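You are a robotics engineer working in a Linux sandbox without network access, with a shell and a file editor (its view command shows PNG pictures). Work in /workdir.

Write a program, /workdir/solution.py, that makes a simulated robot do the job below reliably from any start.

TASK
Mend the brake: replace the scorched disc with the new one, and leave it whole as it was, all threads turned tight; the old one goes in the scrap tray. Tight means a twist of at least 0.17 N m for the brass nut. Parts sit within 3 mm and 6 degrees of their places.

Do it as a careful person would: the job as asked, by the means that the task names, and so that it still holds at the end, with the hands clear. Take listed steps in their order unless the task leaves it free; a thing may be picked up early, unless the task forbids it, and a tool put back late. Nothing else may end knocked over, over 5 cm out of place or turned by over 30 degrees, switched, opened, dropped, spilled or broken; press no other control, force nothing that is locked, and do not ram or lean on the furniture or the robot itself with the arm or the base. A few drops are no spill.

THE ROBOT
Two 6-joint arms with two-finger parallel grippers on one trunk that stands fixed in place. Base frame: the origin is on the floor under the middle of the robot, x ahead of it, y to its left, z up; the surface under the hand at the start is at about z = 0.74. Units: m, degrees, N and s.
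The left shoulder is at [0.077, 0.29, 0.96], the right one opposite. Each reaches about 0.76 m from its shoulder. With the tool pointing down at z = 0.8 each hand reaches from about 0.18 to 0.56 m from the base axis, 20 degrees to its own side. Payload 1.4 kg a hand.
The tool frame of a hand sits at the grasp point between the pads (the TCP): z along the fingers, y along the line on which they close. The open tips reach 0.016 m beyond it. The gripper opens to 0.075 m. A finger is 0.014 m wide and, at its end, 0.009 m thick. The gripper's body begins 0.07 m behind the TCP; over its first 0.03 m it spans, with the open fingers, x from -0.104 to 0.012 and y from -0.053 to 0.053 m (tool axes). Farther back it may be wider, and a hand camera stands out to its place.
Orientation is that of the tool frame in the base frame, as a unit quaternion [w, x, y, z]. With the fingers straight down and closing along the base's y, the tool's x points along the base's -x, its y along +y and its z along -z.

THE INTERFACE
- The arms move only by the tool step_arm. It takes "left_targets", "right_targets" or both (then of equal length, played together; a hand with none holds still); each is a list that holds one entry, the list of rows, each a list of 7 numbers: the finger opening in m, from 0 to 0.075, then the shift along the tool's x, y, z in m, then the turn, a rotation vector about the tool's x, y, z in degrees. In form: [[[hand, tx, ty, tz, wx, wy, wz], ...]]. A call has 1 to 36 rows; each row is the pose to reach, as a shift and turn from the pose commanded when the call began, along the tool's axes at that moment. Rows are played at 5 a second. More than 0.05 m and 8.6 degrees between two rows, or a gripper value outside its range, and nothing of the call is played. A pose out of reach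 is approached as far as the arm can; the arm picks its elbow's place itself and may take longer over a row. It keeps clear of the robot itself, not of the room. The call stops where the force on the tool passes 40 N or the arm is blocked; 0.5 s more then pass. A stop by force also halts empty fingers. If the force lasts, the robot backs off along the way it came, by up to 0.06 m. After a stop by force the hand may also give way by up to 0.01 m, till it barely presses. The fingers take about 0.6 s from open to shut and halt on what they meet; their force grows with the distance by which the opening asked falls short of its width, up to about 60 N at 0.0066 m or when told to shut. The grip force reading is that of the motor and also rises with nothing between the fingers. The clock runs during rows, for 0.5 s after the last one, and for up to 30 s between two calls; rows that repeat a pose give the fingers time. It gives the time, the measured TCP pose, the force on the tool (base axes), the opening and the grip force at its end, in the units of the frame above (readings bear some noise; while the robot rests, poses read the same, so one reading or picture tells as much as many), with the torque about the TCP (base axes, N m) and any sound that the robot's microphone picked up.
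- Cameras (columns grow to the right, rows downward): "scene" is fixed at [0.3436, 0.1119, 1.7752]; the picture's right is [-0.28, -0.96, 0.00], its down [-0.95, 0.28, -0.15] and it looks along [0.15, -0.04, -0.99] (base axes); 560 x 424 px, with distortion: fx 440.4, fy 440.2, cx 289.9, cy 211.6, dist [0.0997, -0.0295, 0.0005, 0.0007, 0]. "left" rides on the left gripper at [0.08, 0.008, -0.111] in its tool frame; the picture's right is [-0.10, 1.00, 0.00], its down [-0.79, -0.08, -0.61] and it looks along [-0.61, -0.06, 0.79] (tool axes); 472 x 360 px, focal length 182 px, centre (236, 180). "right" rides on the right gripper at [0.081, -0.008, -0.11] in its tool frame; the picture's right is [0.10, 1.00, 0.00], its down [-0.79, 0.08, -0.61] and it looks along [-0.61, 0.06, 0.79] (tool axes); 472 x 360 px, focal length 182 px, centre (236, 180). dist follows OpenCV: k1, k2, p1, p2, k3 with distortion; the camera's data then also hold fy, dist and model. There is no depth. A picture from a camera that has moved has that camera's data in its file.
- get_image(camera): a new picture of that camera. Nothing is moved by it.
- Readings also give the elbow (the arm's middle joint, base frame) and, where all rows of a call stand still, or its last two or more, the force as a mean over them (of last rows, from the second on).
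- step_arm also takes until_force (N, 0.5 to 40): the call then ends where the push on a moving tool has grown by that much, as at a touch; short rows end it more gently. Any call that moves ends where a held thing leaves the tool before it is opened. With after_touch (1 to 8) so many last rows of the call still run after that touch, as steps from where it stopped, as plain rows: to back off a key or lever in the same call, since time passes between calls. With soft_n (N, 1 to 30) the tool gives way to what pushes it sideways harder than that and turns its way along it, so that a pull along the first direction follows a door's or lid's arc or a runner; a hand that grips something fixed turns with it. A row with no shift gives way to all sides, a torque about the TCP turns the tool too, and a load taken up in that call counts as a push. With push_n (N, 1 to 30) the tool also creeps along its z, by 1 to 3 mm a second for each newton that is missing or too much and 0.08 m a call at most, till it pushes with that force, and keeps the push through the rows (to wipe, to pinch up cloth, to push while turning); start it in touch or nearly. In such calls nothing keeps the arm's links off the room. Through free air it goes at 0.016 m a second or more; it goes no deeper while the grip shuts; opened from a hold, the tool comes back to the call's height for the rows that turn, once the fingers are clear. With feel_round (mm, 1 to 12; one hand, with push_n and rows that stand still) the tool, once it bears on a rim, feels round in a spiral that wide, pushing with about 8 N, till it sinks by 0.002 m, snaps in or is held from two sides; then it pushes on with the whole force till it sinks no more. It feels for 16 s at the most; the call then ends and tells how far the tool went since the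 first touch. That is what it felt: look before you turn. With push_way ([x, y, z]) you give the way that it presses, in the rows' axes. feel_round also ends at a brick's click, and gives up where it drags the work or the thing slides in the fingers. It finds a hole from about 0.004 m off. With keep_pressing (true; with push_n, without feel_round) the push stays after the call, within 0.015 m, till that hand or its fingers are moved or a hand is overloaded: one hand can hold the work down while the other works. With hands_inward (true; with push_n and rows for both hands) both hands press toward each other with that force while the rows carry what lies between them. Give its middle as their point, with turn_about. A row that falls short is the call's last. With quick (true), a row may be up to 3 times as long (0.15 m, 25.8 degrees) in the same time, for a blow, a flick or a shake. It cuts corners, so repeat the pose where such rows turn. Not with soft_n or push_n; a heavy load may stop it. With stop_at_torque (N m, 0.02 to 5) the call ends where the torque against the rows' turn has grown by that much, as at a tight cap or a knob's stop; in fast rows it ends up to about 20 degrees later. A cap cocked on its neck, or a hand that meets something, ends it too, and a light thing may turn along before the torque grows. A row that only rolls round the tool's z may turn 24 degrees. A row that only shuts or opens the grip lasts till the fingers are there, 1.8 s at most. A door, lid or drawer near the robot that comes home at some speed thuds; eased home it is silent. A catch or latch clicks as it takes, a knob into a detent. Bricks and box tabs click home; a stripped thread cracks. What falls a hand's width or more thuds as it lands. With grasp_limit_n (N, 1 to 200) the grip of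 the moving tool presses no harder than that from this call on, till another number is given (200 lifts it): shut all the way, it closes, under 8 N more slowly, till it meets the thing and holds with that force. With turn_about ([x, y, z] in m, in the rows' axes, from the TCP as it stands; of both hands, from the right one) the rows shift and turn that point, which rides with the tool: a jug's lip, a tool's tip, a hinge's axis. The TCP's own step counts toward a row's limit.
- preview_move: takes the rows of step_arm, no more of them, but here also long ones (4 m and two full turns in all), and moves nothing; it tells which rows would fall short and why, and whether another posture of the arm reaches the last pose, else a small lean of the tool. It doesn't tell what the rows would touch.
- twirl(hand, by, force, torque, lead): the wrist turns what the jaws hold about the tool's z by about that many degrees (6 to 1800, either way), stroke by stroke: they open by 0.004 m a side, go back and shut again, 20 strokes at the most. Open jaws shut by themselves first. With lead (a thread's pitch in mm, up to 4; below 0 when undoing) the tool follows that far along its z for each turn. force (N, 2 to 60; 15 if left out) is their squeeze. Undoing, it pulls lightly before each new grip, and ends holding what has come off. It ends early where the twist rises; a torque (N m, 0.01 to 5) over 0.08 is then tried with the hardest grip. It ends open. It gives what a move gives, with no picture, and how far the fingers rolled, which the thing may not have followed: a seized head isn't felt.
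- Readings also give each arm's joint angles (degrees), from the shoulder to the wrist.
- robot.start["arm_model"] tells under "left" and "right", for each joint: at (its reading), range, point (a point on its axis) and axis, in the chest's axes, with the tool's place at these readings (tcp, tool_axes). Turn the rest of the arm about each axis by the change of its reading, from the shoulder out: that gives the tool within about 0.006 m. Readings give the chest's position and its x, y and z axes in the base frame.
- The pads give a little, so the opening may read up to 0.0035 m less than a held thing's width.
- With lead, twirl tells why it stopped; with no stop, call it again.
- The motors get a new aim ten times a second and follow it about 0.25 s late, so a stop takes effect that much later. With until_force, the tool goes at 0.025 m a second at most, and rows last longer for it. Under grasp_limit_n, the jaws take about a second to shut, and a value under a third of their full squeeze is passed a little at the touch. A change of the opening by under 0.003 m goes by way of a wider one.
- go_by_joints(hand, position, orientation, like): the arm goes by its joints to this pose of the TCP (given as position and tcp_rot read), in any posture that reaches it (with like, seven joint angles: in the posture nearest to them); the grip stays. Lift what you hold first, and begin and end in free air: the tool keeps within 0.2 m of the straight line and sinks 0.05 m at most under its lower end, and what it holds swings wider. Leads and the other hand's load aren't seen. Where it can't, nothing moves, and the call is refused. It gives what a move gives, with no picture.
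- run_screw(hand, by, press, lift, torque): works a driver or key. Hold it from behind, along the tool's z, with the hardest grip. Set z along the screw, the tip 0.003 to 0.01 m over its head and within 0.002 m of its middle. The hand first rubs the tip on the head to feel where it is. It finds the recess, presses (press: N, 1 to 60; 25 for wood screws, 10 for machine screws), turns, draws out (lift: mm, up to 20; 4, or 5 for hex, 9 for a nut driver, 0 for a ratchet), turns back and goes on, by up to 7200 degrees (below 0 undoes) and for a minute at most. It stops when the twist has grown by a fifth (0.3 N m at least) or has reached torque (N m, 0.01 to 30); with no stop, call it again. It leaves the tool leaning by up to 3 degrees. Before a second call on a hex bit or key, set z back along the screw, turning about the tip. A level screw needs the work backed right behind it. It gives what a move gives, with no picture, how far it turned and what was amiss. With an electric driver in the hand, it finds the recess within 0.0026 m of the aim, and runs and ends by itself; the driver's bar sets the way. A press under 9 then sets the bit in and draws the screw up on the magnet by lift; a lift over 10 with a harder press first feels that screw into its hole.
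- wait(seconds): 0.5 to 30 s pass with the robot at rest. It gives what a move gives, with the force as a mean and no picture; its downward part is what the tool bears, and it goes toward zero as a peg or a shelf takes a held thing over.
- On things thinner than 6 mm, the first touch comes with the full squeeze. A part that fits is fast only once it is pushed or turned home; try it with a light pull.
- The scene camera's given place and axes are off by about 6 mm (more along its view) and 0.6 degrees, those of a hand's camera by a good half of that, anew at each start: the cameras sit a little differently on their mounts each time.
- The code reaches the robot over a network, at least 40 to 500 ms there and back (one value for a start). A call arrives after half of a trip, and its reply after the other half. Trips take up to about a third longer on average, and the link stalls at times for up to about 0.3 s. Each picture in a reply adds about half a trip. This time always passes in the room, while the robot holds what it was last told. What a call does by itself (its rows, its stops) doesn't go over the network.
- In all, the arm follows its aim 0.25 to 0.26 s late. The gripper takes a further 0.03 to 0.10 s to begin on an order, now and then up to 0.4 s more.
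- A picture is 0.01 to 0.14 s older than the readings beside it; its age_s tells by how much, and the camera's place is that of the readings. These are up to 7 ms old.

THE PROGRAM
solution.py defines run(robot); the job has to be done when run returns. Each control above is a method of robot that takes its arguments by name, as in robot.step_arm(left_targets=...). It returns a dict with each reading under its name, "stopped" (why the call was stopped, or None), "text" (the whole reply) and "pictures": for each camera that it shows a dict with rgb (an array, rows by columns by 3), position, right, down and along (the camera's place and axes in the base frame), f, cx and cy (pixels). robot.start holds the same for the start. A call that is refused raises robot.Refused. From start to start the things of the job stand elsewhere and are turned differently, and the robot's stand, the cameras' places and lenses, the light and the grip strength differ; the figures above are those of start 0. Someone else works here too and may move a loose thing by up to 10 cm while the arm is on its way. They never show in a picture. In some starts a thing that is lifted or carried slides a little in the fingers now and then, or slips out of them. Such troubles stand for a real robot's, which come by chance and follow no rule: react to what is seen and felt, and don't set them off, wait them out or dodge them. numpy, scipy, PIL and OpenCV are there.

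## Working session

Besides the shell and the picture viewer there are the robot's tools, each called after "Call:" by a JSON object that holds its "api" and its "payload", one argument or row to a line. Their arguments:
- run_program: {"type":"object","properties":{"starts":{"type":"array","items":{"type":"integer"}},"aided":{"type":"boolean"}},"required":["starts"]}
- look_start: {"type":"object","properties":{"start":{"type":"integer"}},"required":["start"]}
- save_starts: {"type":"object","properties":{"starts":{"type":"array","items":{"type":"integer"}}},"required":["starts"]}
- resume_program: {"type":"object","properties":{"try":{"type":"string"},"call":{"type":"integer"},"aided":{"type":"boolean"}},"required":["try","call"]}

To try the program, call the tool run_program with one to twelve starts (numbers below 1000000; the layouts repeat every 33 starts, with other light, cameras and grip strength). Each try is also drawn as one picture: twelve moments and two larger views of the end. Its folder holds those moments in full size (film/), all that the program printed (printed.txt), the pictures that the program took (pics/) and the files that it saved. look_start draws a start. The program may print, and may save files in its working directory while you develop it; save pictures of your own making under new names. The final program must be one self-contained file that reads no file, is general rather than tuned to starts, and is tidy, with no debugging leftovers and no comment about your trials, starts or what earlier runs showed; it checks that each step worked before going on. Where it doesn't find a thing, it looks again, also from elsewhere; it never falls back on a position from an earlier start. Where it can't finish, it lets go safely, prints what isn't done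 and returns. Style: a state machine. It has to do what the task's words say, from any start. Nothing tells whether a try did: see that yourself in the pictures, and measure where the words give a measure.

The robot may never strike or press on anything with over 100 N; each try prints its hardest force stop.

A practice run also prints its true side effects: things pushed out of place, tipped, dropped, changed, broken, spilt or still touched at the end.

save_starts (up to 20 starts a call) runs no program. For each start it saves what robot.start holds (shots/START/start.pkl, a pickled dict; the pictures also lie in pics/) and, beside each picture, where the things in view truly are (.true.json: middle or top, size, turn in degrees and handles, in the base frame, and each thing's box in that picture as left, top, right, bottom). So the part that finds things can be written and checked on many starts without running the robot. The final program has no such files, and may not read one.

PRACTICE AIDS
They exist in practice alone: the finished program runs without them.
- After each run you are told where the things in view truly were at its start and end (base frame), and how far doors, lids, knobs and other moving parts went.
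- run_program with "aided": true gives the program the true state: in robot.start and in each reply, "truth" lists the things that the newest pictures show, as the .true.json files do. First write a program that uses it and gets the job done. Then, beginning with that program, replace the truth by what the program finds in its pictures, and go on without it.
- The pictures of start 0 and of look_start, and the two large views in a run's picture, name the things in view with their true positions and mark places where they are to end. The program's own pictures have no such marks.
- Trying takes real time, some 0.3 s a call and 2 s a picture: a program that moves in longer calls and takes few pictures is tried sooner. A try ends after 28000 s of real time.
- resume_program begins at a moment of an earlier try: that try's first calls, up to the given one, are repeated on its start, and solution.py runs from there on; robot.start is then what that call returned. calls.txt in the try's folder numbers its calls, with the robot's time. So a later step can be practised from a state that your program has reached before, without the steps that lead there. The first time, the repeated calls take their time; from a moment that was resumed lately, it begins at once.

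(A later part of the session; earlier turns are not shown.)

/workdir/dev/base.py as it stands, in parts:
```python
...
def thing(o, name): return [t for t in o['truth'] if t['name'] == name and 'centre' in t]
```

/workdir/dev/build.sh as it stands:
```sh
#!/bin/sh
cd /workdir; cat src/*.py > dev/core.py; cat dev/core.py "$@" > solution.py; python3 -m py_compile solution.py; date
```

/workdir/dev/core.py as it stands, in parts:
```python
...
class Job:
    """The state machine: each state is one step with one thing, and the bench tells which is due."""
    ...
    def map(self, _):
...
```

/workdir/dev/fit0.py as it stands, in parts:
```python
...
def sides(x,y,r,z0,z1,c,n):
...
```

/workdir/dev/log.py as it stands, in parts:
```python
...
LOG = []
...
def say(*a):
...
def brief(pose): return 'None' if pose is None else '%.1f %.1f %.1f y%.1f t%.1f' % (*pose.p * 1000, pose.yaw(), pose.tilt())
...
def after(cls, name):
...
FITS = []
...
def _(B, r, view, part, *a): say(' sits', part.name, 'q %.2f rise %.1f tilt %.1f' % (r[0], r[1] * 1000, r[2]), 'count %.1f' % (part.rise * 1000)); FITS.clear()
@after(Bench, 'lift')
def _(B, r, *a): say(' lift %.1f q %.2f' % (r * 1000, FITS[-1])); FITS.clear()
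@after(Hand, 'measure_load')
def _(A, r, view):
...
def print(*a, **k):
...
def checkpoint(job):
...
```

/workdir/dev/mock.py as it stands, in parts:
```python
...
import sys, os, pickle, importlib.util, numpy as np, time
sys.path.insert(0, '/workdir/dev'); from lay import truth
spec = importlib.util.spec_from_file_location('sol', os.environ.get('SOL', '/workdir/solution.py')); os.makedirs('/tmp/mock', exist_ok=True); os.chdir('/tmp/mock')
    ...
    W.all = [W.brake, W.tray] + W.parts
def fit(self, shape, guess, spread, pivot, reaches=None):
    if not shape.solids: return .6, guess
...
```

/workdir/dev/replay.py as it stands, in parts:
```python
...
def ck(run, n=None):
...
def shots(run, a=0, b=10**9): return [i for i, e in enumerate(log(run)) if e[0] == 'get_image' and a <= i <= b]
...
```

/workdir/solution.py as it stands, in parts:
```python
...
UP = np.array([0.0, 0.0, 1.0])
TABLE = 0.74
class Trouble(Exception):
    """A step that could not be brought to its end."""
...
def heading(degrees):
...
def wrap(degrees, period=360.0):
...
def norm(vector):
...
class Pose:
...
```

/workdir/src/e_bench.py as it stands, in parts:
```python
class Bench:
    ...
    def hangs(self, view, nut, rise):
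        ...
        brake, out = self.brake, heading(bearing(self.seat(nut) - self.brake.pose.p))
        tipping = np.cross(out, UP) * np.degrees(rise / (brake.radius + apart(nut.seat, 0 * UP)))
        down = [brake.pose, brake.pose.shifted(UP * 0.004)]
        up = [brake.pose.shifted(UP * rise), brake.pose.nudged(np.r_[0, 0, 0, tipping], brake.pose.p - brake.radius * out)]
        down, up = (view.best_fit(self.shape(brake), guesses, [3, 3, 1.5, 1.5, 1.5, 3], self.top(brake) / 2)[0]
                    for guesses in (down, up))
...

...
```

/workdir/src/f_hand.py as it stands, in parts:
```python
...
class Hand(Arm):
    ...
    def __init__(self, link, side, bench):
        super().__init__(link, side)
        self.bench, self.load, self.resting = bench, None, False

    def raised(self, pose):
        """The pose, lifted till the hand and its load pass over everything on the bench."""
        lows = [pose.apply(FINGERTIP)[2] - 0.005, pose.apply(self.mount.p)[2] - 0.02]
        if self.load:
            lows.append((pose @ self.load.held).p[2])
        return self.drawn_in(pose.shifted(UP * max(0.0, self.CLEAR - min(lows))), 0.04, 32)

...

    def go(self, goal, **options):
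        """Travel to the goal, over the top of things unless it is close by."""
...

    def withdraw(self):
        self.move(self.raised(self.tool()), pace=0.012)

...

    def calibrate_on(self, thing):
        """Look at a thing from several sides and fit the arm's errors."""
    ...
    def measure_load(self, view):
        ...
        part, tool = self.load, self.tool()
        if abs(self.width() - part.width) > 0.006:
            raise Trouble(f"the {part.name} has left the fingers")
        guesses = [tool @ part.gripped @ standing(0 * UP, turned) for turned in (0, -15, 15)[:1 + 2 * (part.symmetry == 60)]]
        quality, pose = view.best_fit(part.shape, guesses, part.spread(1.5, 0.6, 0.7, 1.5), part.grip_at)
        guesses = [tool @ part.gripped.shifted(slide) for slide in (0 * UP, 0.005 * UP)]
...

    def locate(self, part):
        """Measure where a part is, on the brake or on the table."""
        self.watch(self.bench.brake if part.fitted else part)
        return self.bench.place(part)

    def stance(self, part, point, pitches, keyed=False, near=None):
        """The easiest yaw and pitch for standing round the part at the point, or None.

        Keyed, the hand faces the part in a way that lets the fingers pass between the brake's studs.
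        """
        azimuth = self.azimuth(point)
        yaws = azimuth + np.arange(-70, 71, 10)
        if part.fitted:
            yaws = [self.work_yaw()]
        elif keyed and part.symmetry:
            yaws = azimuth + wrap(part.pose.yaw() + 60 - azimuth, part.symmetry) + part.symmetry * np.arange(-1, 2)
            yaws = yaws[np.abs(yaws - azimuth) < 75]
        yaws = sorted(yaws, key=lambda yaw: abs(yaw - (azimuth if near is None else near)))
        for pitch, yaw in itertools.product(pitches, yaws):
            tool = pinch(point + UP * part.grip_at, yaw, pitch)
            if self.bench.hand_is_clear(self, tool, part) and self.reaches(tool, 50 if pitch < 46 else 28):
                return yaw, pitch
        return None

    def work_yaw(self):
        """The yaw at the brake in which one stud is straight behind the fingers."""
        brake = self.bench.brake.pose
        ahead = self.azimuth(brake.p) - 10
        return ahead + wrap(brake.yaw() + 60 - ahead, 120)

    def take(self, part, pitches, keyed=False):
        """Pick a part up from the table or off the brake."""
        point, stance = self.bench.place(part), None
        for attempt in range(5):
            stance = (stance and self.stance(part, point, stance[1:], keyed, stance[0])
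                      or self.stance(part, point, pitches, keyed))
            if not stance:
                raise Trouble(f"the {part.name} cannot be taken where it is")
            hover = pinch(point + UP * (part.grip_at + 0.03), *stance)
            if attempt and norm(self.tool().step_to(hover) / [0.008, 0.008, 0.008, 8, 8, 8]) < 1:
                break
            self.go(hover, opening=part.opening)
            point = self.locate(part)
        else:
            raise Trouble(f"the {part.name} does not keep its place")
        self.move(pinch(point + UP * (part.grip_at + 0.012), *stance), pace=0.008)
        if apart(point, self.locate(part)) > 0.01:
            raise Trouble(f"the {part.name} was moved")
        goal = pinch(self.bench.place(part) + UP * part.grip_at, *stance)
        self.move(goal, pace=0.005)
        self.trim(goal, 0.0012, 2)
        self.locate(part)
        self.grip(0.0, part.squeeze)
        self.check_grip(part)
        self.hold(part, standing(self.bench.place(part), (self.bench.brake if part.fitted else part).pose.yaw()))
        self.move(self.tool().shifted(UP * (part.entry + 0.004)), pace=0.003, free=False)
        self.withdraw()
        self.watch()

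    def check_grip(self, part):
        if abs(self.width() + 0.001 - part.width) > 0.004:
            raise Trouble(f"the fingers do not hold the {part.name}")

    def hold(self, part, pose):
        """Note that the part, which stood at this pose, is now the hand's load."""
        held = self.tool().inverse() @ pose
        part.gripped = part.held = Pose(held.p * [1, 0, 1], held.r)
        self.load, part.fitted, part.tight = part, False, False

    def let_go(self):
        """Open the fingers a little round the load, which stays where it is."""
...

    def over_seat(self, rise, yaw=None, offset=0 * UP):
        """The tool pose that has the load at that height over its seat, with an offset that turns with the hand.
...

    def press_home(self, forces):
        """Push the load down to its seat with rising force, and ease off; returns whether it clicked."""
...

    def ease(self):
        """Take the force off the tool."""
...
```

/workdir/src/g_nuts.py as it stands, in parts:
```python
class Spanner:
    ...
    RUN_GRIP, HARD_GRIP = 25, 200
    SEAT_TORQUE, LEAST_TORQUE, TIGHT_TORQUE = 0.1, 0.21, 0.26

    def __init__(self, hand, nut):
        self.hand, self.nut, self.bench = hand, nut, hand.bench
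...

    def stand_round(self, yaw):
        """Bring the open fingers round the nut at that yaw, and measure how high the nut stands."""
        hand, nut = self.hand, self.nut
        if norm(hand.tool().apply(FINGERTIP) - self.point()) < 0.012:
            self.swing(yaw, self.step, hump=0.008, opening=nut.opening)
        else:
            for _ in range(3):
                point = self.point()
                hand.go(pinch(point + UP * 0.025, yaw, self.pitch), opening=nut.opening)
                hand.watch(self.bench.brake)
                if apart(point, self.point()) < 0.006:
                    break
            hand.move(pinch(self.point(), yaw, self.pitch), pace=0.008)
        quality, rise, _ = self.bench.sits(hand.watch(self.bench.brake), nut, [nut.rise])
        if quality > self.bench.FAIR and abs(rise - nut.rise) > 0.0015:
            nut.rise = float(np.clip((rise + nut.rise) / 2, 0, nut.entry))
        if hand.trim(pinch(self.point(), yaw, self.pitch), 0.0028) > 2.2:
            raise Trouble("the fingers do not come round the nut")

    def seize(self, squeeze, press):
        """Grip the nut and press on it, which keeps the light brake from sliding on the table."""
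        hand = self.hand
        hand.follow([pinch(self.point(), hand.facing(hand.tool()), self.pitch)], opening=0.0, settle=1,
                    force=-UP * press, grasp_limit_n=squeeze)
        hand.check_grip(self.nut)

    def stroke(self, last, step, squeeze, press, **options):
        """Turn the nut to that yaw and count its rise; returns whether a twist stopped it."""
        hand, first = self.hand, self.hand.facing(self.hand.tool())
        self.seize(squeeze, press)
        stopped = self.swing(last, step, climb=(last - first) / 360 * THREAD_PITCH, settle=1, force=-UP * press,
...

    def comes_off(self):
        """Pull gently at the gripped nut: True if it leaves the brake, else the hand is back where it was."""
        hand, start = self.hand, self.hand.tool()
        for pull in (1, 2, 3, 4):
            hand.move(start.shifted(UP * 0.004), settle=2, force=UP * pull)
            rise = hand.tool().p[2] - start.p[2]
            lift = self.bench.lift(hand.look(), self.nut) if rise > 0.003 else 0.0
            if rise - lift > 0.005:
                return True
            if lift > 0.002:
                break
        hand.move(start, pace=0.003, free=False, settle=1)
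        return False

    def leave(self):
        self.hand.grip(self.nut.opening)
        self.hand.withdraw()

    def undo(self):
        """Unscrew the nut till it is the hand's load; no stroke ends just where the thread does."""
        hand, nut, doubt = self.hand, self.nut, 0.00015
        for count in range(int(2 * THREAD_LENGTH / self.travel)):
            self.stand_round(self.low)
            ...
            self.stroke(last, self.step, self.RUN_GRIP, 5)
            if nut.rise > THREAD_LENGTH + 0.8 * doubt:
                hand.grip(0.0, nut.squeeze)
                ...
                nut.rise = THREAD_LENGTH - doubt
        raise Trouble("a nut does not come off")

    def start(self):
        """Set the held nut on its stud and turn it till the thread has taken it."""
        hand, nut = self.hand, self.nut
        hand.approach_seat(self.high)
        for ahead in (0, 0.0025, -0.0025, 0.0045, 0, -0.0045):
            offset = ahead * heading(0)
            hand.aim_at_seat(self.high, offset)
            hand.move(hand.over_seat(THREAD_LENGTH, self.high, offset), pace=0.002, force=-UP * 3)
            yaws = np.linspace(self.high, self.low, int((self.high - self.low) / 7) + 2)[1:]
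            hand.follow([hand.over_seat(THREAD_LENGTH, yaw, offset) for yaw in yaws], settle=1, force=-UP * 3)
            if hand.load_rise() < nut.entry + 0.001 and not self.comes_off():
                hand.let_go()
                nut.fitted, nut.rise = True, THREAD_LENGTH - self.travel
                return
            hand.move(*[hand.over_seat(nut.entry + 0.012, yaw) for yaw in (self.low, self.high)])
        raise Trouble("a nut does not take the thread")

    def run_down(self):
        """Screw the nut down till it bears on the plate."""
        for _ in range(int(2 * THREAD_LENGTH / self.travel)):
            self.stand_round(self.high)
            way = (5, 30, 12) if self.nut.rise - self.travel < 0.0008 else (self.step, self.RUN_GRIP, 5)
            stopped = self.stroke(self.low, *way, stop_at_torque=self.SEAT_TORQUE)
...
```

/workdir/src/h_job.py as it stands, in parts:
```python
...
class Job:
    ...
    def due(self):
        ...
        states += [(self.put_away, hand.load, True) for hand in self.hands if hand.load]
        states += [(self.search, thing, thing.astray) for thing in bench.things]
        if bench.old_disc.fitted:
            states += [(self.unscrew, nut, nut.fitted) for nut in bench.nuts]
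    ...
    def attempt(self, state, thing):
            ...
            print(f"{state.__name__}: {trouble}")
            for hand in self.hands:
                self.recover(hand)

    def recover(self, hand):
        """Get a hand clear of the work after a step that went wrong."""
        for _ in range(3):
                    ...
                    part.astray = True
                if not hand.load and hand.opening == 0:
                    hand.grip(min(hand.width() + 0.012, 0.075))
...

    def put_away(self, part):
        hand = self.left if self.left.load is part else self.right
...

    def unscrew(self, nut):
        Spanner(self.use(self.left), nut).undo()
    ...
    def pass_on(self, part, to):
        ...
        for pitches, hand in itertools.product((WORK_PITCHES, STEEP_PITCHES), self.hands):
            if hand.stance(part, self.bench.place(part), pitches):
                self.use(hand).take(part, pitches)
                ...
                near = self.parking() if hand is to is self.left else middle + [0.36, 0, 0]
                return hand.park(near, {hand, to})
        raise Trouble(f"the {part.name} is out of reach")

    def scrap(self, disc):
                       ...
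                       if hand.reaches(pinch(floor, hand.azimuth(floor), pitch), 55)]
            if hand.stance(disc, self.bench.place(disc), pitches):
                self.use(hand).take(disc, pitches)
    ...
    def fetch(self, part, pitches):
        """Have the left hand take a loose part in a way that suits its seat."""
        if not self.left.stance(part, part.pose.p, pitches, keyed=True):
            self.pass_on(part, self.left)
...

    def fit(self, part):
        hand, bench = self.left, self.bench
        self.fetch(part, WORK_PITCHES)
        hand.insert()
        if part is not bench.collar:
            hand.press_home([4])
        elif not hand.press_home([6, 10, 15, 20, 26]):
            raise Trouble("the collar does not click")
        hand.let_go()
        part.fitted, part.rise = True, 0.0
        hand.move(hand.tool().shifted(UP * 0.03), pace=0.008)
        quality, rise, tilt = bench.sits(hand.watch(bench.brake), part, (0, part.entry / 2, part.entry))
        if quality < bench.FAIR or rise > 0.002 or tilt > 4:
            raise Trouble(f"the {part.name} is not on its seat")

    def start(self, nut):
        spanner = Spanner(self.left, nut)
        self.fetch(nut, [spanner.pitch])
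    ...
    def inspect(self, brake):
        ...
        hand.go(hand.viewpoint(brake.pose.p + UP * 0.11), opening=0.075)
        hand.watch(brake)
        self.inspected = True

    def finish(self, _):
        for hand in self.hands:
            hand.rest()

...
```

```bash
cd /workdir; cat > /tmp/ed.py <<'E'
import sys; sys.path.insert(0,'/workdir/dev'); from sub import sub
s=open('/workdir/src/f_hand.py').read()
def between(a,b): i=s.index(a); return s[i:s.index(b,i)]
sub('f_hand.py',
('''        self.bench, self.load, self.resting = bench, None, False
''','''        self.bench, self.load, self.resting = bench, None, False
        self.bulk = np.vstack([HOUSING, self.mount.p + CAMERA_CASE])
'''),
(between('        lows = [pose.apply','        return self.drawn_in(pose.shifted'),'''        lows = [pose.apply(np.vstack([FINGERTIP, self.bulk]))[:, 2].min() - 0.005]
        if self.load:
            lows.append(self.load.lowest(pose @ self.load.held))
'''),
(between('    def go(self','    def withdraw'),'''    def is_clear(self, tool, part, margin=0.005):
        """Whether the open hand, standing round the part, keeps off other things and doesn't overhang the table."""
        finger = FINGER_SKIN + [0, part.opening / 2, 0]
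        points = np.vstack([tool.apply(np.vstack([finger, finger * [1, -1, 1]])), tool.apply(self.bulk) - UP * 0.01])
        things = [other for other in self.bench.others(part)
                  if part.upset or apart(tool.apply(FINGERTIP), other.pose.p) > other.radius]
        ground = self.bench.ground(points, things, margin, TABLE - 0.004) - max(0.003 - margin, 0)
        return np.all(points[:, 2] > ground) and tool.apply(-0.2 * UP)[1] < self.bench.left_edge

    def go(self, goal, **options):
        """Travel to the goal, over the top of things unless it is close by."""
        here, self.resting = self.tool(), False
        if (apart(here.p, goal.p) < 0.012 and abs(self.facing(goal) - self.facing(here)) < 10
                and abs(pitch_of(goal) - pitch_of(here)) < 30):
            self.move(goal, pace=0.01, **options)
        else:
            start, end = self.raised(here), self.raised(goal)
            self.move(start, start, *self.arc(start, end), end, end, goal, **options)

    def arc(self, start, end):
        """Poses between two that differ much in pitch: the joints move evenly, which keeps them in their ranges."""
        first, last = self.posture(start), self.posture(end)
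        if abs(pitch_of(end) - pitch_of(start)) < 45 or first is None or last is None:
            return []
        return [self.raised(self.chain(q + self.offsets)) for q in np.linspace(first, last, 8)[1:-1]]

'''),
('''    def calibrate_on(self''','''    def views_round(self, point):
        """Views of a place on the table, from high over it and from both sides."""
        views = []
        for height, swing in ((0.2, 0), (0.1, 80), (0.1, 0), (0.1, -80)):
            viewpoint = self.raised(self.viewpoint(at_height(point, TABLE + height), swing))
            if self.reaches(viewpoint, 30) and viewpoint.apply(-0.2 * UP)[1] < self.bench.left_edge:
                self.go(viewpoint, opening=0.075)
                views.append(self.look())
        return views

    def calibrate_on(self'''),
('''        if abs(self.width() - part.width) > 0.006:
            raise Trouble(f"the {part.name} has left the fingers")
        guesses = [tool @ part.gripped @ standing(0 * UP, turned) for turned in (0, -15, 15)[:1 + 2 * (part.symmetry == 60)]]
''','''        self.check_grip(part)
        turns = (0, -15, 15) if part.symmetry == 60 else (0,)
        guesses = [tool @ part.gripped @ standing(0 * UP, turned) for turned in turns]
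'''),
(between('    def locate(self','    def work_yaw'),'''    def locate(self, part):
        """Measure where a part is, on the brake or off it."""
        self.watch(self.bench.brake if part.fitted else part)
        return self.bench.place(part).p

    def stances(self, part, pitches, keyed):
        """The yaws and pitches in which a part may be taken, best first.

        Keyed, the hand faces the part in a way that lets the fingers pass between the brake's studs.
        """
        azimuth = self.azimuth(self.bench.place(part).p)
        if part.upset:
            costs = {(azimuth + swing, pitch): part.awkwardness(azimuth + swing, pitch)
                     + 0.05 * (abs(swing) + abs(pitch - 24)) for swing in range(-100, 101, 5)
                     for pitch in range(-32, 49, 4)}
            return sorted((stance for stance in costs if costs[stance] < np.inf), key=costs.get)
        yaws = azimuth + np.arange(-70, 71, 10)
        if part.fitted:
            yaws = [self.work_yaw()]
        elif keyed and part.symmetry:
            yaws = azimuth + wrap(part.pose.yaw() + 60 - azimuth, part.symmetry) + part.symmetry * np.arange(-1, 2)
            yaws = yaws[np.abs(yaws - azimuth) < 75]
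        return [(yaw, pitch) for pitch in pitches for yaw in sorted(yaws, key=lambda yaw: abs(yaw - azimuth))]

    def stance(self, part, pitches, keyed=False, last=None):
        """The best yaw and pitch that the hand has room and reach for, or None; the last one is kept to if it may be.

        For an upset part, less room and a straighter elbow will do if need be.
        """
        pose, stances = self.bench.place(part), self.stances(part, pitches, keyed)
        close = [stance for stance in stances if last and stance[1] == last[1] and abs(stance[0] - last[0]) < 25]
        demands = [(0.005, 50)] + [(0.002, 50), (0.002, 28), (-0.001, 28)] * part.upset
        for choices in (sorted(close, key=lambda stance: abs(stance[0] - last[0])), stances):
            for (margin, elbow), (yaw, pitch) in itertools.product(demands, choices):
                tool = part.grasp(pose, yaw, pitch)
                if self.is_clear(tool, part, margin) and self.reaches(tool, elbow if pitch < 46 else 28):
                    return yaw, pitch
        return None

'''),
(between('    def take(self','    def over_seat'),'''    def take(self, part, pitches, keyed=False):
        """Pick a part up from the table or off the brake."""
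        def grasp(height):
            return part.grasp(self.bench.place(part), *stance).shifted(UP * height)

        stance = None
        for attempt in range(6):
            stance = self.stance(part, pitches, keyed, stance)
            if not stance:
                raise Trouble(f"the {part.name} cannot be taken where it is")
            if attempt and self.tool().is_near(grasp(0.03)):
                break
            self.go(grasp(0.03), opening=part.opening)
            point = self.locate(part)
        else:
            raise Trouble(f"the {part.name} does not keep its place")
        self.move(grasp(0.012), pace=0.008)
        if apart(point, self.locate(part)) > 0.01:
            raise Trouble(f"the {part.name} was moved")
        self.move(grasp(0), pace=0.005)
        self.trim(grasp(0), 0.0012, 2)
        self.locate(part)
        self.grip(0.0, part.squeeze)
        self.hold(part, self.bench.place(part))
        self.check_grip(part)
        self.move(self.tool().shifted(UP * (part.entry + 0.004)), pace=0.003, free=False)
        self.withdraw()
        self.watch()

    def grips(self, part):
        return abs(self.width() + 0.001 - part.span) < 0.0045

    def check_grip(self, part):
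        if not self.grips(part):
            raise Trouble(f"the fingers do not hold the {part.name}")

    def hold(self, part, pose):
        """Note that the part, which was at this pose, is now the hand's load."""
        held = self.tool().inverse() @ pose
        part.gripped = part.held = held.shifted(part.middle(held) * [0, -1, 0])
        self.load, part.fitted, part.tight = part, False, False

    def let_go(self):
        """Open the fingers a little round the load, which stays where it is."""
        part = self.load
        part.pose = self.tool() @ part.held
        self.grip(min(part.opening, part.width + 0.012))
        self.load = part.held = part.gripped = None

    def landing(self, places):
        """The first of these places at which the load can best be set down, and the tool pose for that."""
        part = self.load
        flaws = {way: part.flaw(pinch(0 * UP, *way))
                 for way in itertools.product(range(-90, 91, 10), range(-42, 51, 4))}
        ways = sorted(flaws, key=lambda way: flaws[way] + 0.05 * abs(way[0]))
        for least, most in itertools.pairwise(min(flaws.values()) + np.array([0, 4, 10, 30, 200])):
            for point, (swing, pitch) in itertools.product(places, [way for way in ways if least <= flaws[way] < most]):
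                tool = part.laid(point, self.azimuth(point) + swing, pitch)
                if self.is_clear(tool, part) and self.reaches(tool, 50 if pitch_of(tool) < 46 else 28):
                    return point, tool
        raise Trouble(f"there is no place for the {part.name}")

    def put(self, places, point, height, thing=None):
        """Set the load down at one of the places(point), which are asked for anew till a look from there bears it out."""
        last = None
        for _ in range(6):
            point, goal = self.landing(places(point))
            if last and goal.is_near(last, 0.01, 14):
                return self.set_down(point, goal)
            self.go(goal.shifted(UP * height))
            self.bench.note_bare_table(self.watch(thing), point)
            last = goal
        raise Trouble(f"the place for the {self.load.name} does not stay free")

    def park(self, near, hands):
        """Set the load down on bare table near a point, within easy reach of these hands."""
        self.put(lambda point: self.bench.free_spots(self.load, point, hands), near, 0.04)

    def put_in_tray(self):
        tray = self.bench.tray
        self.put(lambda _: [tray.pose.p + UP * TRAY_FLOOR], None, 0.055, tray)

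    def set_down(self, point, goal):
        """Lower the load onto the point, and see that it stays there; if it is laid down, it has to be looked for."""
        part = self.load
        self.move(goal.shifted(UP * 0.006), pace=0.008)
        self.trim(goal.shifted(UP * 0.006), 0.002, 1)
        self.move(goal.shifted(-UP * 0.002), pace=0.003, free=False)
        self.let_go()
        part.upset, part.astray = False, part.pose.tilt() > part.steady + 3
        part.pose = standing(at_height(part.middle(part.pose), point[2]), part.pose.yaw())
        self.move(self.tool().shifted(UP * 0.035), pace=0.008)
        self.grip(part.opening)
        if point[2] > TABLE:
            self.move(self.viewpoint(point + UP * 0.065, pitch=20))
        if not part.astray:
            self.watch(part)

    def abandon(self):
        """Lower the load onto whatever is under it, and let go."""
        points = (self.tool() @ self.load.held).apply(self.load.shape.points)
        gap = (points[:, 2] - self.bench.ground(points, self.bench.others(self.load))).min()
        self.move(self.tool().shifted(-UP * gap), pace=0.005, free=False)
        self.let_go()

'''),
(between('    def press_home','    def ease'),'''    def press_home(self, forces, clicks):
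        """Push the load down to its seat with rising force, till more clicks than these are heard, and ease off."""
        goal = self.tool().shifted(-UP * self.load_rise())
        for force in forces:
            self.move(goal, pace=0.002, force=-UP * force)
            if self.link.clicks > clicks:
                break
        self.ease()

'''))
s=open('/workdir/src/g_nuts.py').read()
sub('g_nuts.py',
(between('    def stand_round','    def seize'),'''    def stand_round(self, yaw):
        """Bring the open fingers round the nut at that yaw."""
        hand, nut = self.hand, self.nut
        if norm(hand.tool().apply(FINGERTIP) - self.point()) < 0.012:
            self.swing(yaw, self.step, hump=0.008, opening=nut.opening)
        else:
            for _ in range(3):
                point = self.point()
                hand.go(pinch(point + UP * 0.025, yaw, self.pitch), opening=nut.opening)
                self.sight()
                if apart(point, self.point()) < 0.006:
                    break
            hand.move(pinch(self.point(), yaw, self.pitch), pace=0.008)
        rise = self.sight()
        if abs(rise - nut.rise) > 0.0015:
            nut.rise = float(np.clip((rise + nut.rise) / 2, 0, nut.entry))
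        if hand.trim(pinch(self.point(), yaw, self.pitch), 0.0028) > 2.2:
            raise Trouble("the fingers do not come round the nut")

    def sight(self):
        """See that the nut is on its stud; returns how high it stands."""
        view = self.hand.watch(self.bench.brake)
        for rises in ([self.nut.rise], np.linspace(0, self.nut.entry, 3)):
            quality, rise, _ = self.bench.sits(view, self.nut, rises)
            if quality > self.bench.FAIR:
                return rise
        self.bench.lose(self.nut)
        raise Trouble("a nut is not on its stud")

'''),
(between('    def comes_off','    def leave'),'''    def comes_off(self):
        """Lift the gripped nut slowly: True if it leaves the brake, else it is put back."""
        hand, nut, start = self.hand, self.nut, self.hand.tool()
        hand.grip(0.0, nut.squeeze)
        hand.hold(nut, standing(self.bench.seat(nut, THREAD_LENGTH)))
        hand.move(start.shifted(UP * 0.02), pace=0.003, free=False)
        rise = hand.tool().p[2] - start.p[2]
        if rise > 0.012 and not self.bench.hangs(hand.watch(), nut, rise):
            return True
        hand.move(start, pace=0.003, free=False)
        self.let_stand(THREAD_LENGTH - self.DOUBT)
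        return False

    def let_stand(self, rise):
        self.hand.let_go()
        self.nut.fitted, self.nut.rise = True, rise

'''),
('''0.1, 0.21, 0.26
''','''0.1, 0.21, 0.26
    DOUBT = 0.00015
'''),
('''        hand, nut, doubt = self.hand, self.nut, 0.00015
''','''        hand, nut, doubt = self.hand, self.nut, self.DOUBT
'''),
(between('            if nut.rise > THREAD_LENGTH + 0.8','        raise Trouble("a nut does not come off")'),'''            if nut.rise > THREAD_LENGTH + 0.8 * doubt and self.comes_off():
                return hand.withdraw()
'''),
(between('    def start(self','    def run_down'),'''    def start(self):
        """Set the held nut on its stud and give it a first turn; it is let go once it is seen to have sunk on."""
        hand, nut, bench = self.hand, self.nut, self.bench
        yaws = np.linspace(self.high - 10, self.low, int((self.high - self.low) / 7) + 1)
        hand.approach_seat(yaws[0])
        for ahead in (0, 0.0025, -0.0025, 0.0045, 0, -0.0045):
            offset = ahead * heading(0)
            hand.aim_at_seat(yaws[0], offset)
            poses = [hand.over_seat(THREAD_LENGTH, yaw, offset) for yaw in (self.high, *yaws)]
            hand.move(poses[1], pace=0.002, force=-UP * 3)
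            hand.follow(poses[2:], settle=1, force=-UP * 3, ease=True)
            view = hand.look()
            bench.see(view, bench.brake, 1.2)
            quality, rise, _ = bench.sits(view, nut, (THREAD_LENGTH, nut.entry))
            if quality > 0.5 and rise < THREAD_LENGTH + 0.0007:
                return self.let_stand(rise)
            hand.follow(poses[-2::-1], settle=1, free=False)
            hand.move(hand.over_seat(nut.entry + 0.012, self.high), pace=0.004, free=False)
            hand.approach_seat(yaws[0])
        raise Trouble("a nut does not take the thread")

'''))
s=open('/workdir/src/h_job.py').read()
sub('h_job.py',
('''        states += [(self.search, thing, thing.astray) for thing in bench.things]
''','''        states += [(self.search, thing, thing.astray) for thing in (bench.tray, bench.new_disc)
                   if thing is bench.tray or not thing.pose]
        states += [(self.hunt, part, part.astray) for part in bench.parts if part.pose]
        states += [(self.stand_up, part, part.upset) for part in bench.parts
                   if not (part is bench.old_disc and bench.scrapped())]
        states += [(self.search, bench.brake, bench.brake.astray)]
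'''),
('''            for hand in self.hands:
                self.recover(hand)
''','''            for hand in self.hands:
                self.recover(hand)
'''),
(between('        """Get a hand clear','                if not hand.load and'),'''        """Get a hand clear of the work after a step that went wrong; a nut that may have caught is left behind."""
        for _ in range(3):
            try:
                if part := hand.load:
                    hand.grip(0.0)
                    on_stud = (hand.tool() @ part.held).is_near(Pose(self.bench.seat(part, 0.005)), 0.005, np.inf)
                    if not hand.grips(part) or on_stud and part in self.bench.nuts:
                        hand.let_go()
                        self.bench.lose(part)
'''),
(between('    def put_away','    def unscrew'),'''    def hunt(self, part):
        """Look for a part that fell or was moved, round its last place and then all over; a closer look bears it out."""
        hand = self.use(self.left if self.left.radius(part.pose.p) < max(0.6, self.right.radius(part.pose.p))
                        else self.right)
        last, views = part.pose, hand.views_round(part.pose.p)
        found = len(views) > 1 and self.bench.hunt(views, part, 0.2)
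        if not found and not self.bench.hunt(list(self.overviews()), part, 0.6):
            raise Trouble(f"the {part.name} is not in sight")
        if not found or apart(part.pose.p, last.p) > 0.04:
            views = self.use(hand).views_round(part.pose.p)
            if len(views) > 1 and not self.bench.hunt(views, part, 0.03):
                raise Trouble(f"the {part.name} is not where it seemed to be")
        self.bench.regain(part)

    def stand_up(self, part):
        self.pass_on(part, self.left)

    def put_away(self, part):
        hand = self.left if self.left.load is part else self.right
        hand.park(self.parking() if hand is self.left else hand.tool().p, [hand])

'''),
('''            if hand.stance(part, self.bench.place(part), pitches):''','''            if hand.stance(part, pitches):'''),
('''                return hand.park(near, {hand, to})
        raise Trouble(f"the {part.name} is out of reach")''','''                return hand.park(near, [hand] if part.upset else [hand, to][:1 + (hand is not to)])
        part.upset = not part.fitted
        raise Trouble(f"the {part.name} is out of reach")'''),
('hand.stance(disc, self.bench.place(disc), pitches)','hand.stance(disc, pitches)'),
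('self.left.stance(part, part.pose.p, pitches, keyed=True)','self.left.stance(part, pitches, keyed=True)'),
(between('    def fit(self','    def start(self'),'''    def fit(self, part):
        hand, bench = self.left, self.bench
        self.fetch(part, WORK_PITCHES)
        clicks = self.link.clicks
        hand.insert()
        hand.press_home([6, 10, 15, 20, 26] if part is bench.collar else [4], clicks)
        if part is bench.collar and self.link.clicks == clicks:
            raise Trouble("the collar does not click")
        hand.let_go()
        part.fitted, part.rise = True, 0.0
        hand.move(hand.tool().shifted(UP * 0.03), pace=0.008)
        quality, rise, tilt = bench.sits(hand.watch(bench.brake), part, (0, part.entry / 2, part.entry))
        if quality < bench.FAIR or rise > 0.002 or tilt > 4:
            bench.lose(part)
            raise Trouble(f"the {part.name} is not on its seat")

'''),
('''        hand.watch(brake)
        self.inspected = True

    def finish(self, _):
        for hand in self.hands:
''','''        view = hand.watch(brake)
        for nut in self.bench.nuts:
            quality, rise, _ = self.bench.sits(view, nut, (0, THREAD_LENGTH))
            nut.tight = quality > self.bench.FAIR and rise < 0.002
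        self.inspected = all(nut.tight for nut in self.bench.nuts)

    def finish(self, _):
        for hand in self.hands:
            if hand.load:
                hand.abandon()
'''))
sub('h_job.py',('[hand] if part.upset else [hand, to][:1 + (hand is not to)]','{hand} if part.upset else {hand, to}'))
sub('/workdir/dev/log.py',("""@after(Bench, 'lift')
def _(B, r, *a): say(' lift %.1f q %.2f' % (r * 1000, FITS[-1])); FITS.clear()
""","""@after(Bench, 'hangs')
def _(B, r, view, nut, rise): say(' hangs', r, 'rise %.1f' % (rise * 1000), np.round(FITS, 2)); FITS.clear()
@after(Bench, 'hunt')
def _(B, r, views, part, reach): say(' hunt', part.name, r, len(views), 'views', len(FITS), 'fits', np.round(sorted(FITS)[-6:], 2), brief(part.pose)); FITS.clear()
@after(Bench, 'regain')
def _(B, r, part): say(' regain', part.name, 'upset', part.upset, 'fitted', part.fitted)
@after(Hand, 'stance')
def _(A, r, part, *a, **k): part.upset and say(' stance', A.side, r and np.round(r), r and 'awk %.0f' % part.awkwardness(*r))
@after(Hand, 'landing')
def _(A, r, *a): say(' landing', np.round(r[0], 3), 'yaw %.0f pitch %.0f' % (A.facing(r[1]), pitch_of(r[1])), 'tilt %.0f' % (r[1] @ A.load.held).tilt())
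"""))
E
python3 /tmp/ed.py && dev/build.sh && python3 --version && awk 'length>120' solution.py; cd dev; OMP_NUM_THREADS=1 timeout 500 python3 mock.py 0 6 & cd /workdir/dev;  OMP_NUM_THREADS=1 timeout 500 python3 mock.py 24 3; wait
```

```text
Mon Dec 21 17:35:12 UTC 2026
Python 3.13.15
        up = [brake.pose.shifted(UP * rise), brake.pose.nudged(np.r_[0, 0, 0, tipping], brake.pose.p - brake.radius * out)]
        """Set the load down at one of the places(point), which are asked for anew till a look from there bears it out."""
        """Look for a part that fell or was moved, round its last place and then all over; a closer look bears it out."""
start 0 The brake is mended.
   clock 1398.6 calls 450 pics 179 cpu 17 [('l', 'collar', 24), ('l', 'new', 24), ('l', 'nut', 12), ('l', 'nut', 28), ('l', 'old', 24), ('l', 'plate', 24), ('r', 'old', 24)]
start 24 The brake is mended.
   clock 1435.3 calls 463 pics 185 cpu 19 [('l', 'collar', 24), ('l', 'new', 24), ('l', 'new', 48), ('l', 'nut', 12), ('l', 'nut', 28), ('l', 'old', 24), ('l', 'plate', 24), ('r', 'old', 36)]
start 6 The brake is mended.
   clock 1394.3 calls 449 pics 179 cpu 18 [('l', 'collar', 24), ('l', 'new', 24), ('l', 'nut', 12), ('l', 'nut', 28), ('l', 'old', 24), ('l', 'plate', 24), ('r', 'new', 32)]
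start 3 The brake is mended.
   clock 1483.8 calls 456 pics 174 cpu 17 [('l', 'collar', 24), ('l', 'new', 24), ('l', 'nut', 12), ('l', 'nut', 16), ('l', 'nut', 24), ('l', 'nut', 36), ('l', 'old', 24), ('l', 'plate', 24)]
```

```bash
cd /workdir; export OMP_NUM_THREADS=1; python3 - <<'E'
import sys; sys.path.insert(0,'/workdir/dev'); from sub import sub
sub('e_bench.py',('''        tipping = np.cross(out, UP) * np.degrees(rise / (brake.radius + apart(nut.seat, 0 * UP)))
        down = [brake.pose, brake.pose.shifted(UP * 0.004)]
        up = [brake.pose.shifted(UP * rise), brake.pose.nudged(np.r_[0, 0, 0, tipping], brake.pose.p - brake.radius * out)]
''','''        tipping = np.r_[0, 0, 0, np.cross(out, UP) * np.degrees(rise / (brake.radius + norm(nut.seat[:2])))]
        down = [brake.pose, brake.pose.shifted(UP * 0.004)]
        up = [brake.pose.shifted(UP * rise), brake.pose.nudged(tipping, brake.pose.p - brake.radius * out)]
'''))
sub('f_hand.py',('which are asked for anew till a look from there bears it out.','which are asked for anew after each look from above.'))
sub('h_job.py',('Look for a part that fell or was moved, round its last place and then all over; a closer look bears it out.','Look for a part that fell or was moved, round its last place and then all over, and then from close by.'))
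E
dev/build.sh; cat > /tmp/a.py <<'E'
import sys, re; sys.path.insert(0,'/workdir/dev')
from replay import *
for run in sys.argv[1:]:
    lines=open(f'/workdir/runs/{run}/dev.txt').read().split('\n')
    heads=[(int(l.split()[0]),l.split()[2]) for l in lines if '=====' in l]
    out=[]
    for k,(n,state) in enumerate(heads):
        if state not in ('unscrew','run_down','tighten','inspect'): continue
        J=ck(run,n); B=J.bench
        for t in B.things: t.upset=False
        i=shots(run,n+1)[0]; v=view(run,i)
        ok=B.see(v,B.brake,1.2)
        s=''
        for nut in B.nuts:
            q,r,_=B.sits(v,nut,[nut.rise] if nut.fitted else np.linspace(0,.008,3))
            s+=' %s%.2f/%.1f'%('' if nut.fitted else '-',q,(r-nut.rise*nut.fitted)*1000)
        print(run[4:],state,i,ok,s)
E
(python3 /tmp/a.py 018_start199 018_start202 > /tmp/o1 &  python3 /tmp/a.py 018_start204 018_start214 > /tmp/o2; wait); cat /tmp/o1 /tmp/o2; tail -3 runs/018_start211/calls.txt runs/018_start222/calls.txt runs/018_start227/calls.txt | cut -c1-150; ls runs/018_start227 runs/015_start107 runs/015_start114 runs/013_start7 | tr '\n' ' '
```

```text
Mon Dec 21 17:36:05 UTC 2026
start199 unscrew 27 True  0.78/-0.0 0.63/-0.1 0.66/-0.5
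start199 unscrew 107 True  -0.01/-0.0 0.77/-0.1 0.72/-0.2
start199 unscrew 172 True  -0.16/9.8 -0.21/-2.9 0.80/-0.1
start199 run_down 487 True  -0.12/8.1 -0.05/-0.5 0.78/-0.0
start199 run_down 592 True  -0.12/4.7 0.71/0.1 0.73/-0.2
start199 run_down 669 True  0.70/0.1 0.80/0.2 0.76/-0.0
start199 tighten 727 True  0.69/-0.1 0.72/0.1 0.86/-0.2
start199 tighten 739 True  0.71/-0.1 0.70/0.1 0.00/-0.0
start199 tighten 752 True  0.59/-0.2 0.59/0.1 0.72/-0.2
start199 inspect 763 True  0.76/-0.2 0.72/0.0 0.79/-0.2
start202 unscrew 27 True  0.77/-0.1 0.72/-0.6 0.60/-1.7
start202 unscrew 97 True  -0.00/-0.0 0.76/-0.2 0.71/-0.3
start202 unscrew 162 True  -0.07/3.5 -0.07/4.0 0.76/-0.1
start202 run_down 429 True  -0.07/4.5 -0.09/4.4 0.78/-0.0
start202 run_down 429 True  -0.07/4.5 -0.09/4.4 0.78/-0.0
start202 run_down 523 True  -0.10/0.7 0.74/0.0 0.73/-0.1
start202 run_down 597 True  0.71/0.0 0.80/0.1 0.00/-0.0
start202 tighten 645 True  0.73/-0.0 0.68/0.0 0.79/-0.1
start202 tighten 660 True  0.70/-0.1 0.70/0.0 0.00/-0.0
start202 tighten 673 True  0.60/-0.3 0.64/-0.3 0.74/0.0
start202 inspect 685 True  0.80/-0.1 0.68/0.1 0.80/-0.1
start204 unscrew 27 True  0.76/-0.1 0.69/-0.8 0.58/-1.1
start204 unscrew 92 True  -0.28/4.1 0.74/-0.2 0.78/-0.1
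start204 unscrew 175 True  -0.19/8.7 -0.10/-1.0 0.79/-0.1
start204 run_down 461 True  -0.18/8.7 -0.07/1.4 0.81/0.0
start204 run_down 551 True  -0.11/1.8 0.76/0.0 0.74/-0.2
start204 run_down 619 True  0.66/0.0 0.79/0.1 0.00/0.0
start204 tighten 662 True  0.69/-0.1 0.72/-0.0 0.79/-0.4
start204 tighten 676 True  0.70/-0.1 0.71/0.1 0.00/0.0
start204 tighten 690 True  0.63/-0.4 0.73/-0.1 0.74/-0.1
start204 inspect 703 True  0.74/-0.0 0.75/0.0 0.84/-0.1
start214 unscrew 27 True  0.76/-0.1 0.63/-0.0 0.64/-0.1
start214 unscrew 107 True  -0.10/3.0 0.68/0.1 0.75/-0.0
start214 unscrew 174 True  -0.16/9.3 -0.11/7.3 0.77/-0.0
start214 run_down 550 True  -0.13/4.5 -0.06/-0.3 0.82/0.0
start214 run_down 647 True  -0.11/2.8 0.75/-0.0 0.72/-0.1
start214 run_down 724 True  0.69/0.1 0.85/0.1 0.81/0.0
start214 tighten 784 True  0.66/-0.1 0.77/-0.0 0.76/-0.1
start214 tighten 796 True  0.71/-0.2 0.74/0.1 0.75/-0.3
start214 tighten 806 True  0.58/-0.1 0.69/-0.0 0.73/-0.0
start214 inspect 820 True  0.72/-0.1 0.71/-0.1 0.78/-0.2
runs/013_start7: calls.txt ck_135.pkl ck_17.pkl ck_199.pkl ck_239.pkl ck_25.pkl ck_250.pkl ck_259.pkl ck_263.pkl ck_266.pkl ck_275.pkl ck_284.pkl ck_293.pkl ck_302.pkl ck_311.pkl ck_320.pkl ck_329.pkl ck_79.pkl dev.txt film.png printed.txt solution.py  runs/015_start107: calls.txt ck_103.pkl ck_155.pkl ck_17.pkl ck_25.pkl ck_288.pkl ck_293.pkl ck_301.pkl ck_308.pkl ck_315.pkl dev.txt film.png lost.pkl printed.txt solution.py  runs/015_start114: calls.txt ck_17.pkl ck_25.pkl ck_81.pkl dev.txt film.png log.pkl lost.pkl printed.txt solution.py  runs/018_start227: calls.txt ck_153.pkl ck_160.pkl ck_168.pkl ck_17.pkl ck_175.pkl ck_182.pkl ck_25.pkl ck_92.pkl dev.txt film film.png log_00.pkl log_01.pkl log_02.pkl log_03.pkl lost.pkl pics printed.txt solution.py tail: option used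 in invalid context -- 3
```

```bash
cd /workdir; cat > dev/x_res.py <<'E'

class Quit(BaseException): pass
CASES = [('018_start211', 'lost'), ('018_start222', 'lost'), ('018_start227', 'ck_153'), ('015_start107', 'lost'), ('015_start114', 'lost'), ('013_start7', 'ck_250')]
CASES += eval(open('/workdir/dev/cases.txt').read())
STOP = eval(open('/workdir/dev/stop.txt').read())
def load_case(robot):
    link, best = Link(robot), None
    class In(pickle.Unpickler):
        def persistent_load(self, pid): return link if pid == 'Link()' else globals().get(pid, Shape)
    for run, name in CASES:
        try: job, readings, _ = In(open('/workdir/runs/%s/%s.pkl' % (run, name), 'rb')).load()
        except Exception as e: say('cannot load', run, e); continue
        d = norm(np.array(readings['left_position']) - robot.start['left_position']) * 1000 + abs(readings['clock'] - robot.start['clock'])
        if best is None or d < best[0]: best = d, run, name, job, readings
    d, run, name, job, link.readings = best
    LOG.append(('start', {}, robot.start)); say('case', run, name, d)
    old, new = job.bench, Bench()
    twin = dict(zip(map(id, old.things), new.things))
    for a, b in zip(old.things, new.things):
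        for k in ('pose', 'astray', 'upset', 'fitted', 'rise', 'tight', 'gripped', 'held'):
            if k in a.__dict__: setattr(b, k, a.__dict__[k])
    new.bare = old.bare; new.left_edge = GRID[new.bare, 1].max(); job.bench = new
    for h in job.hands:
        h.bench, h.load, h.bulk = new, h.load and twin[id(h.load)], np.vstack([HOUSING, h.mount.p + CAMERA_CASE])
        h.__dict__.setdefault('gain', 1.0); h.__dict__.setdefault('doubt', np.full(6, 0.04))
    return job, name
_attempt2 = Job.attempt
SEEN = []
def attempt(self, state, thing):
    SEEN.append(state.__name__)
    if len(SEEN) > STOP['most'] or ('hunt' in SEEN and sum(s not in ('hunt', 'stand_up', 'put_away', 'search') for s in SEEN[SEEN.index('hunt'):]) > STOP['after']):
        checkpoint(self); say('QUIT before', state.__name__); raise Quit
    _attempt2(self, state, thing)
Job.attempt = attempt
def main(robot):
    job, name = load_case(robot)
    try:
        if name == 'lost':
            for hand in job.hands: job.recover(hand)
        job.run()
    except Quit: pass
E
echo "[]" > dev/cases.txt; echo "dict(most=12, after=0)" > dev/stop.txt; dev/build.sh dev/log.py dev/x_res.py; for r in 018_start222 018_start211 018_start227; do tail -n 4 runs/$r/calls.txt | cut -c1-120; done; sed -n '150,156p' runs/018_start227/calls.txt | cut -c1-120
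```

```text
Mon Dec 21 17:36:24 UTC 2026
84 205.4 s step_arm
85 209.0 s wait
86 209.1 s get_image
87 209.2 s get_image
253 769.8 s step_arm
254 773.5 s wait
255 773.8 s get_image
256 774.2 s get_image
187 441.4 s step_arm
188 445.0 s wait
189 445.1 s get_image
190 445.2 s get_image
150 377.6 s get_image
151 380.7 s step_arm
152 381.7 s step_arm
153 383.5 s step_arm
154 385.7 s step_arm
155 385.9 s get_image
156 389.0 s step_arm
```

Call:
{"api": "resume_program", "payload": {
  "try": "018_start222",
  "call": 86,
  "aided": true
}}

```text
start 222: the program ran to its end; ended at 495 s after 141 calls; force stops 0; side effects: none; picture: runs/019_start222/film.png
truly, at the start (base frame, m): new disc middle [0.693, 0.056, 0.744], turned -101.0 degrees; end plate middle [0.505, 0.11, 0.788], turned -90.0 degrees; brass nut middle [0.544, 0.11, 0.798], turned -90.0 degrees; brass nut middle [0.486, 0.144, 0.798], turned -90.0 degrees; brass nut middle [0.486, 0.076, 0.798], turned -90.0 degrees; scrap tray top [0.62, -0.067, 0.744], turned -103.0 degrees; brake body middle [0.505, 0.11, 0.767], turned -90.0 degrees; scrap tray middle [0.62, -0.067, 0.754], turned -103.0 degrees; steel cycloid disc middle [0.434, -0.449, 0.744], turned -55.0 degrees; output flange middle [0.535, -0.43, 0.769], turned -80.0 degrees
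truly, at the end (base frame, m): new disc middle [0.693, 0.056, 0.744], turned -101.0 degrees; end plate middle [0.505, 0.11, 0.788], turned -90.0 degrees; brass nut middle [0.544, 0.11, 0.798], turned -90.0 degrees; brass nut middle [0.485, 0.143, 0.798], turned -90.0 degrees; brass nut middle [0.475, 0.242, 0.753], turned 137.0 degrees; scorched disc middle [0.505, 0.11, 0.774], turned -90.0 degrees; scrap tray top [0.62, -0.067, 0.744], turned -103.0 degrees; brake body middle [0.505, 0.11, 0.767], turned -90.0 degrees; steel cycloid disc middle [0.434, -0.449, 0.744], turned -55.0 degrees; bronze cycloid disc middle [0.435, -0.549, 0.744], turned -75.0 degrees; scrap tray middle [0.62, -0.067, 0.754], turned -103.0 degrees; output flange middle [0.535, -0.43, 0.769], turned -80.0 degrees; eccentric cam middle [0.525, -0.5, 0.744], turned 20.0 degrees; eccentric cam middle [0.525, -0.56, 0.744], turned -50.0 degrees
stand_up: the nut is not where it was
stand_up: the left arm was stopped: stopped in row 13 (left hand): the held thing left the tool; the commanded pose is now the measured one
```

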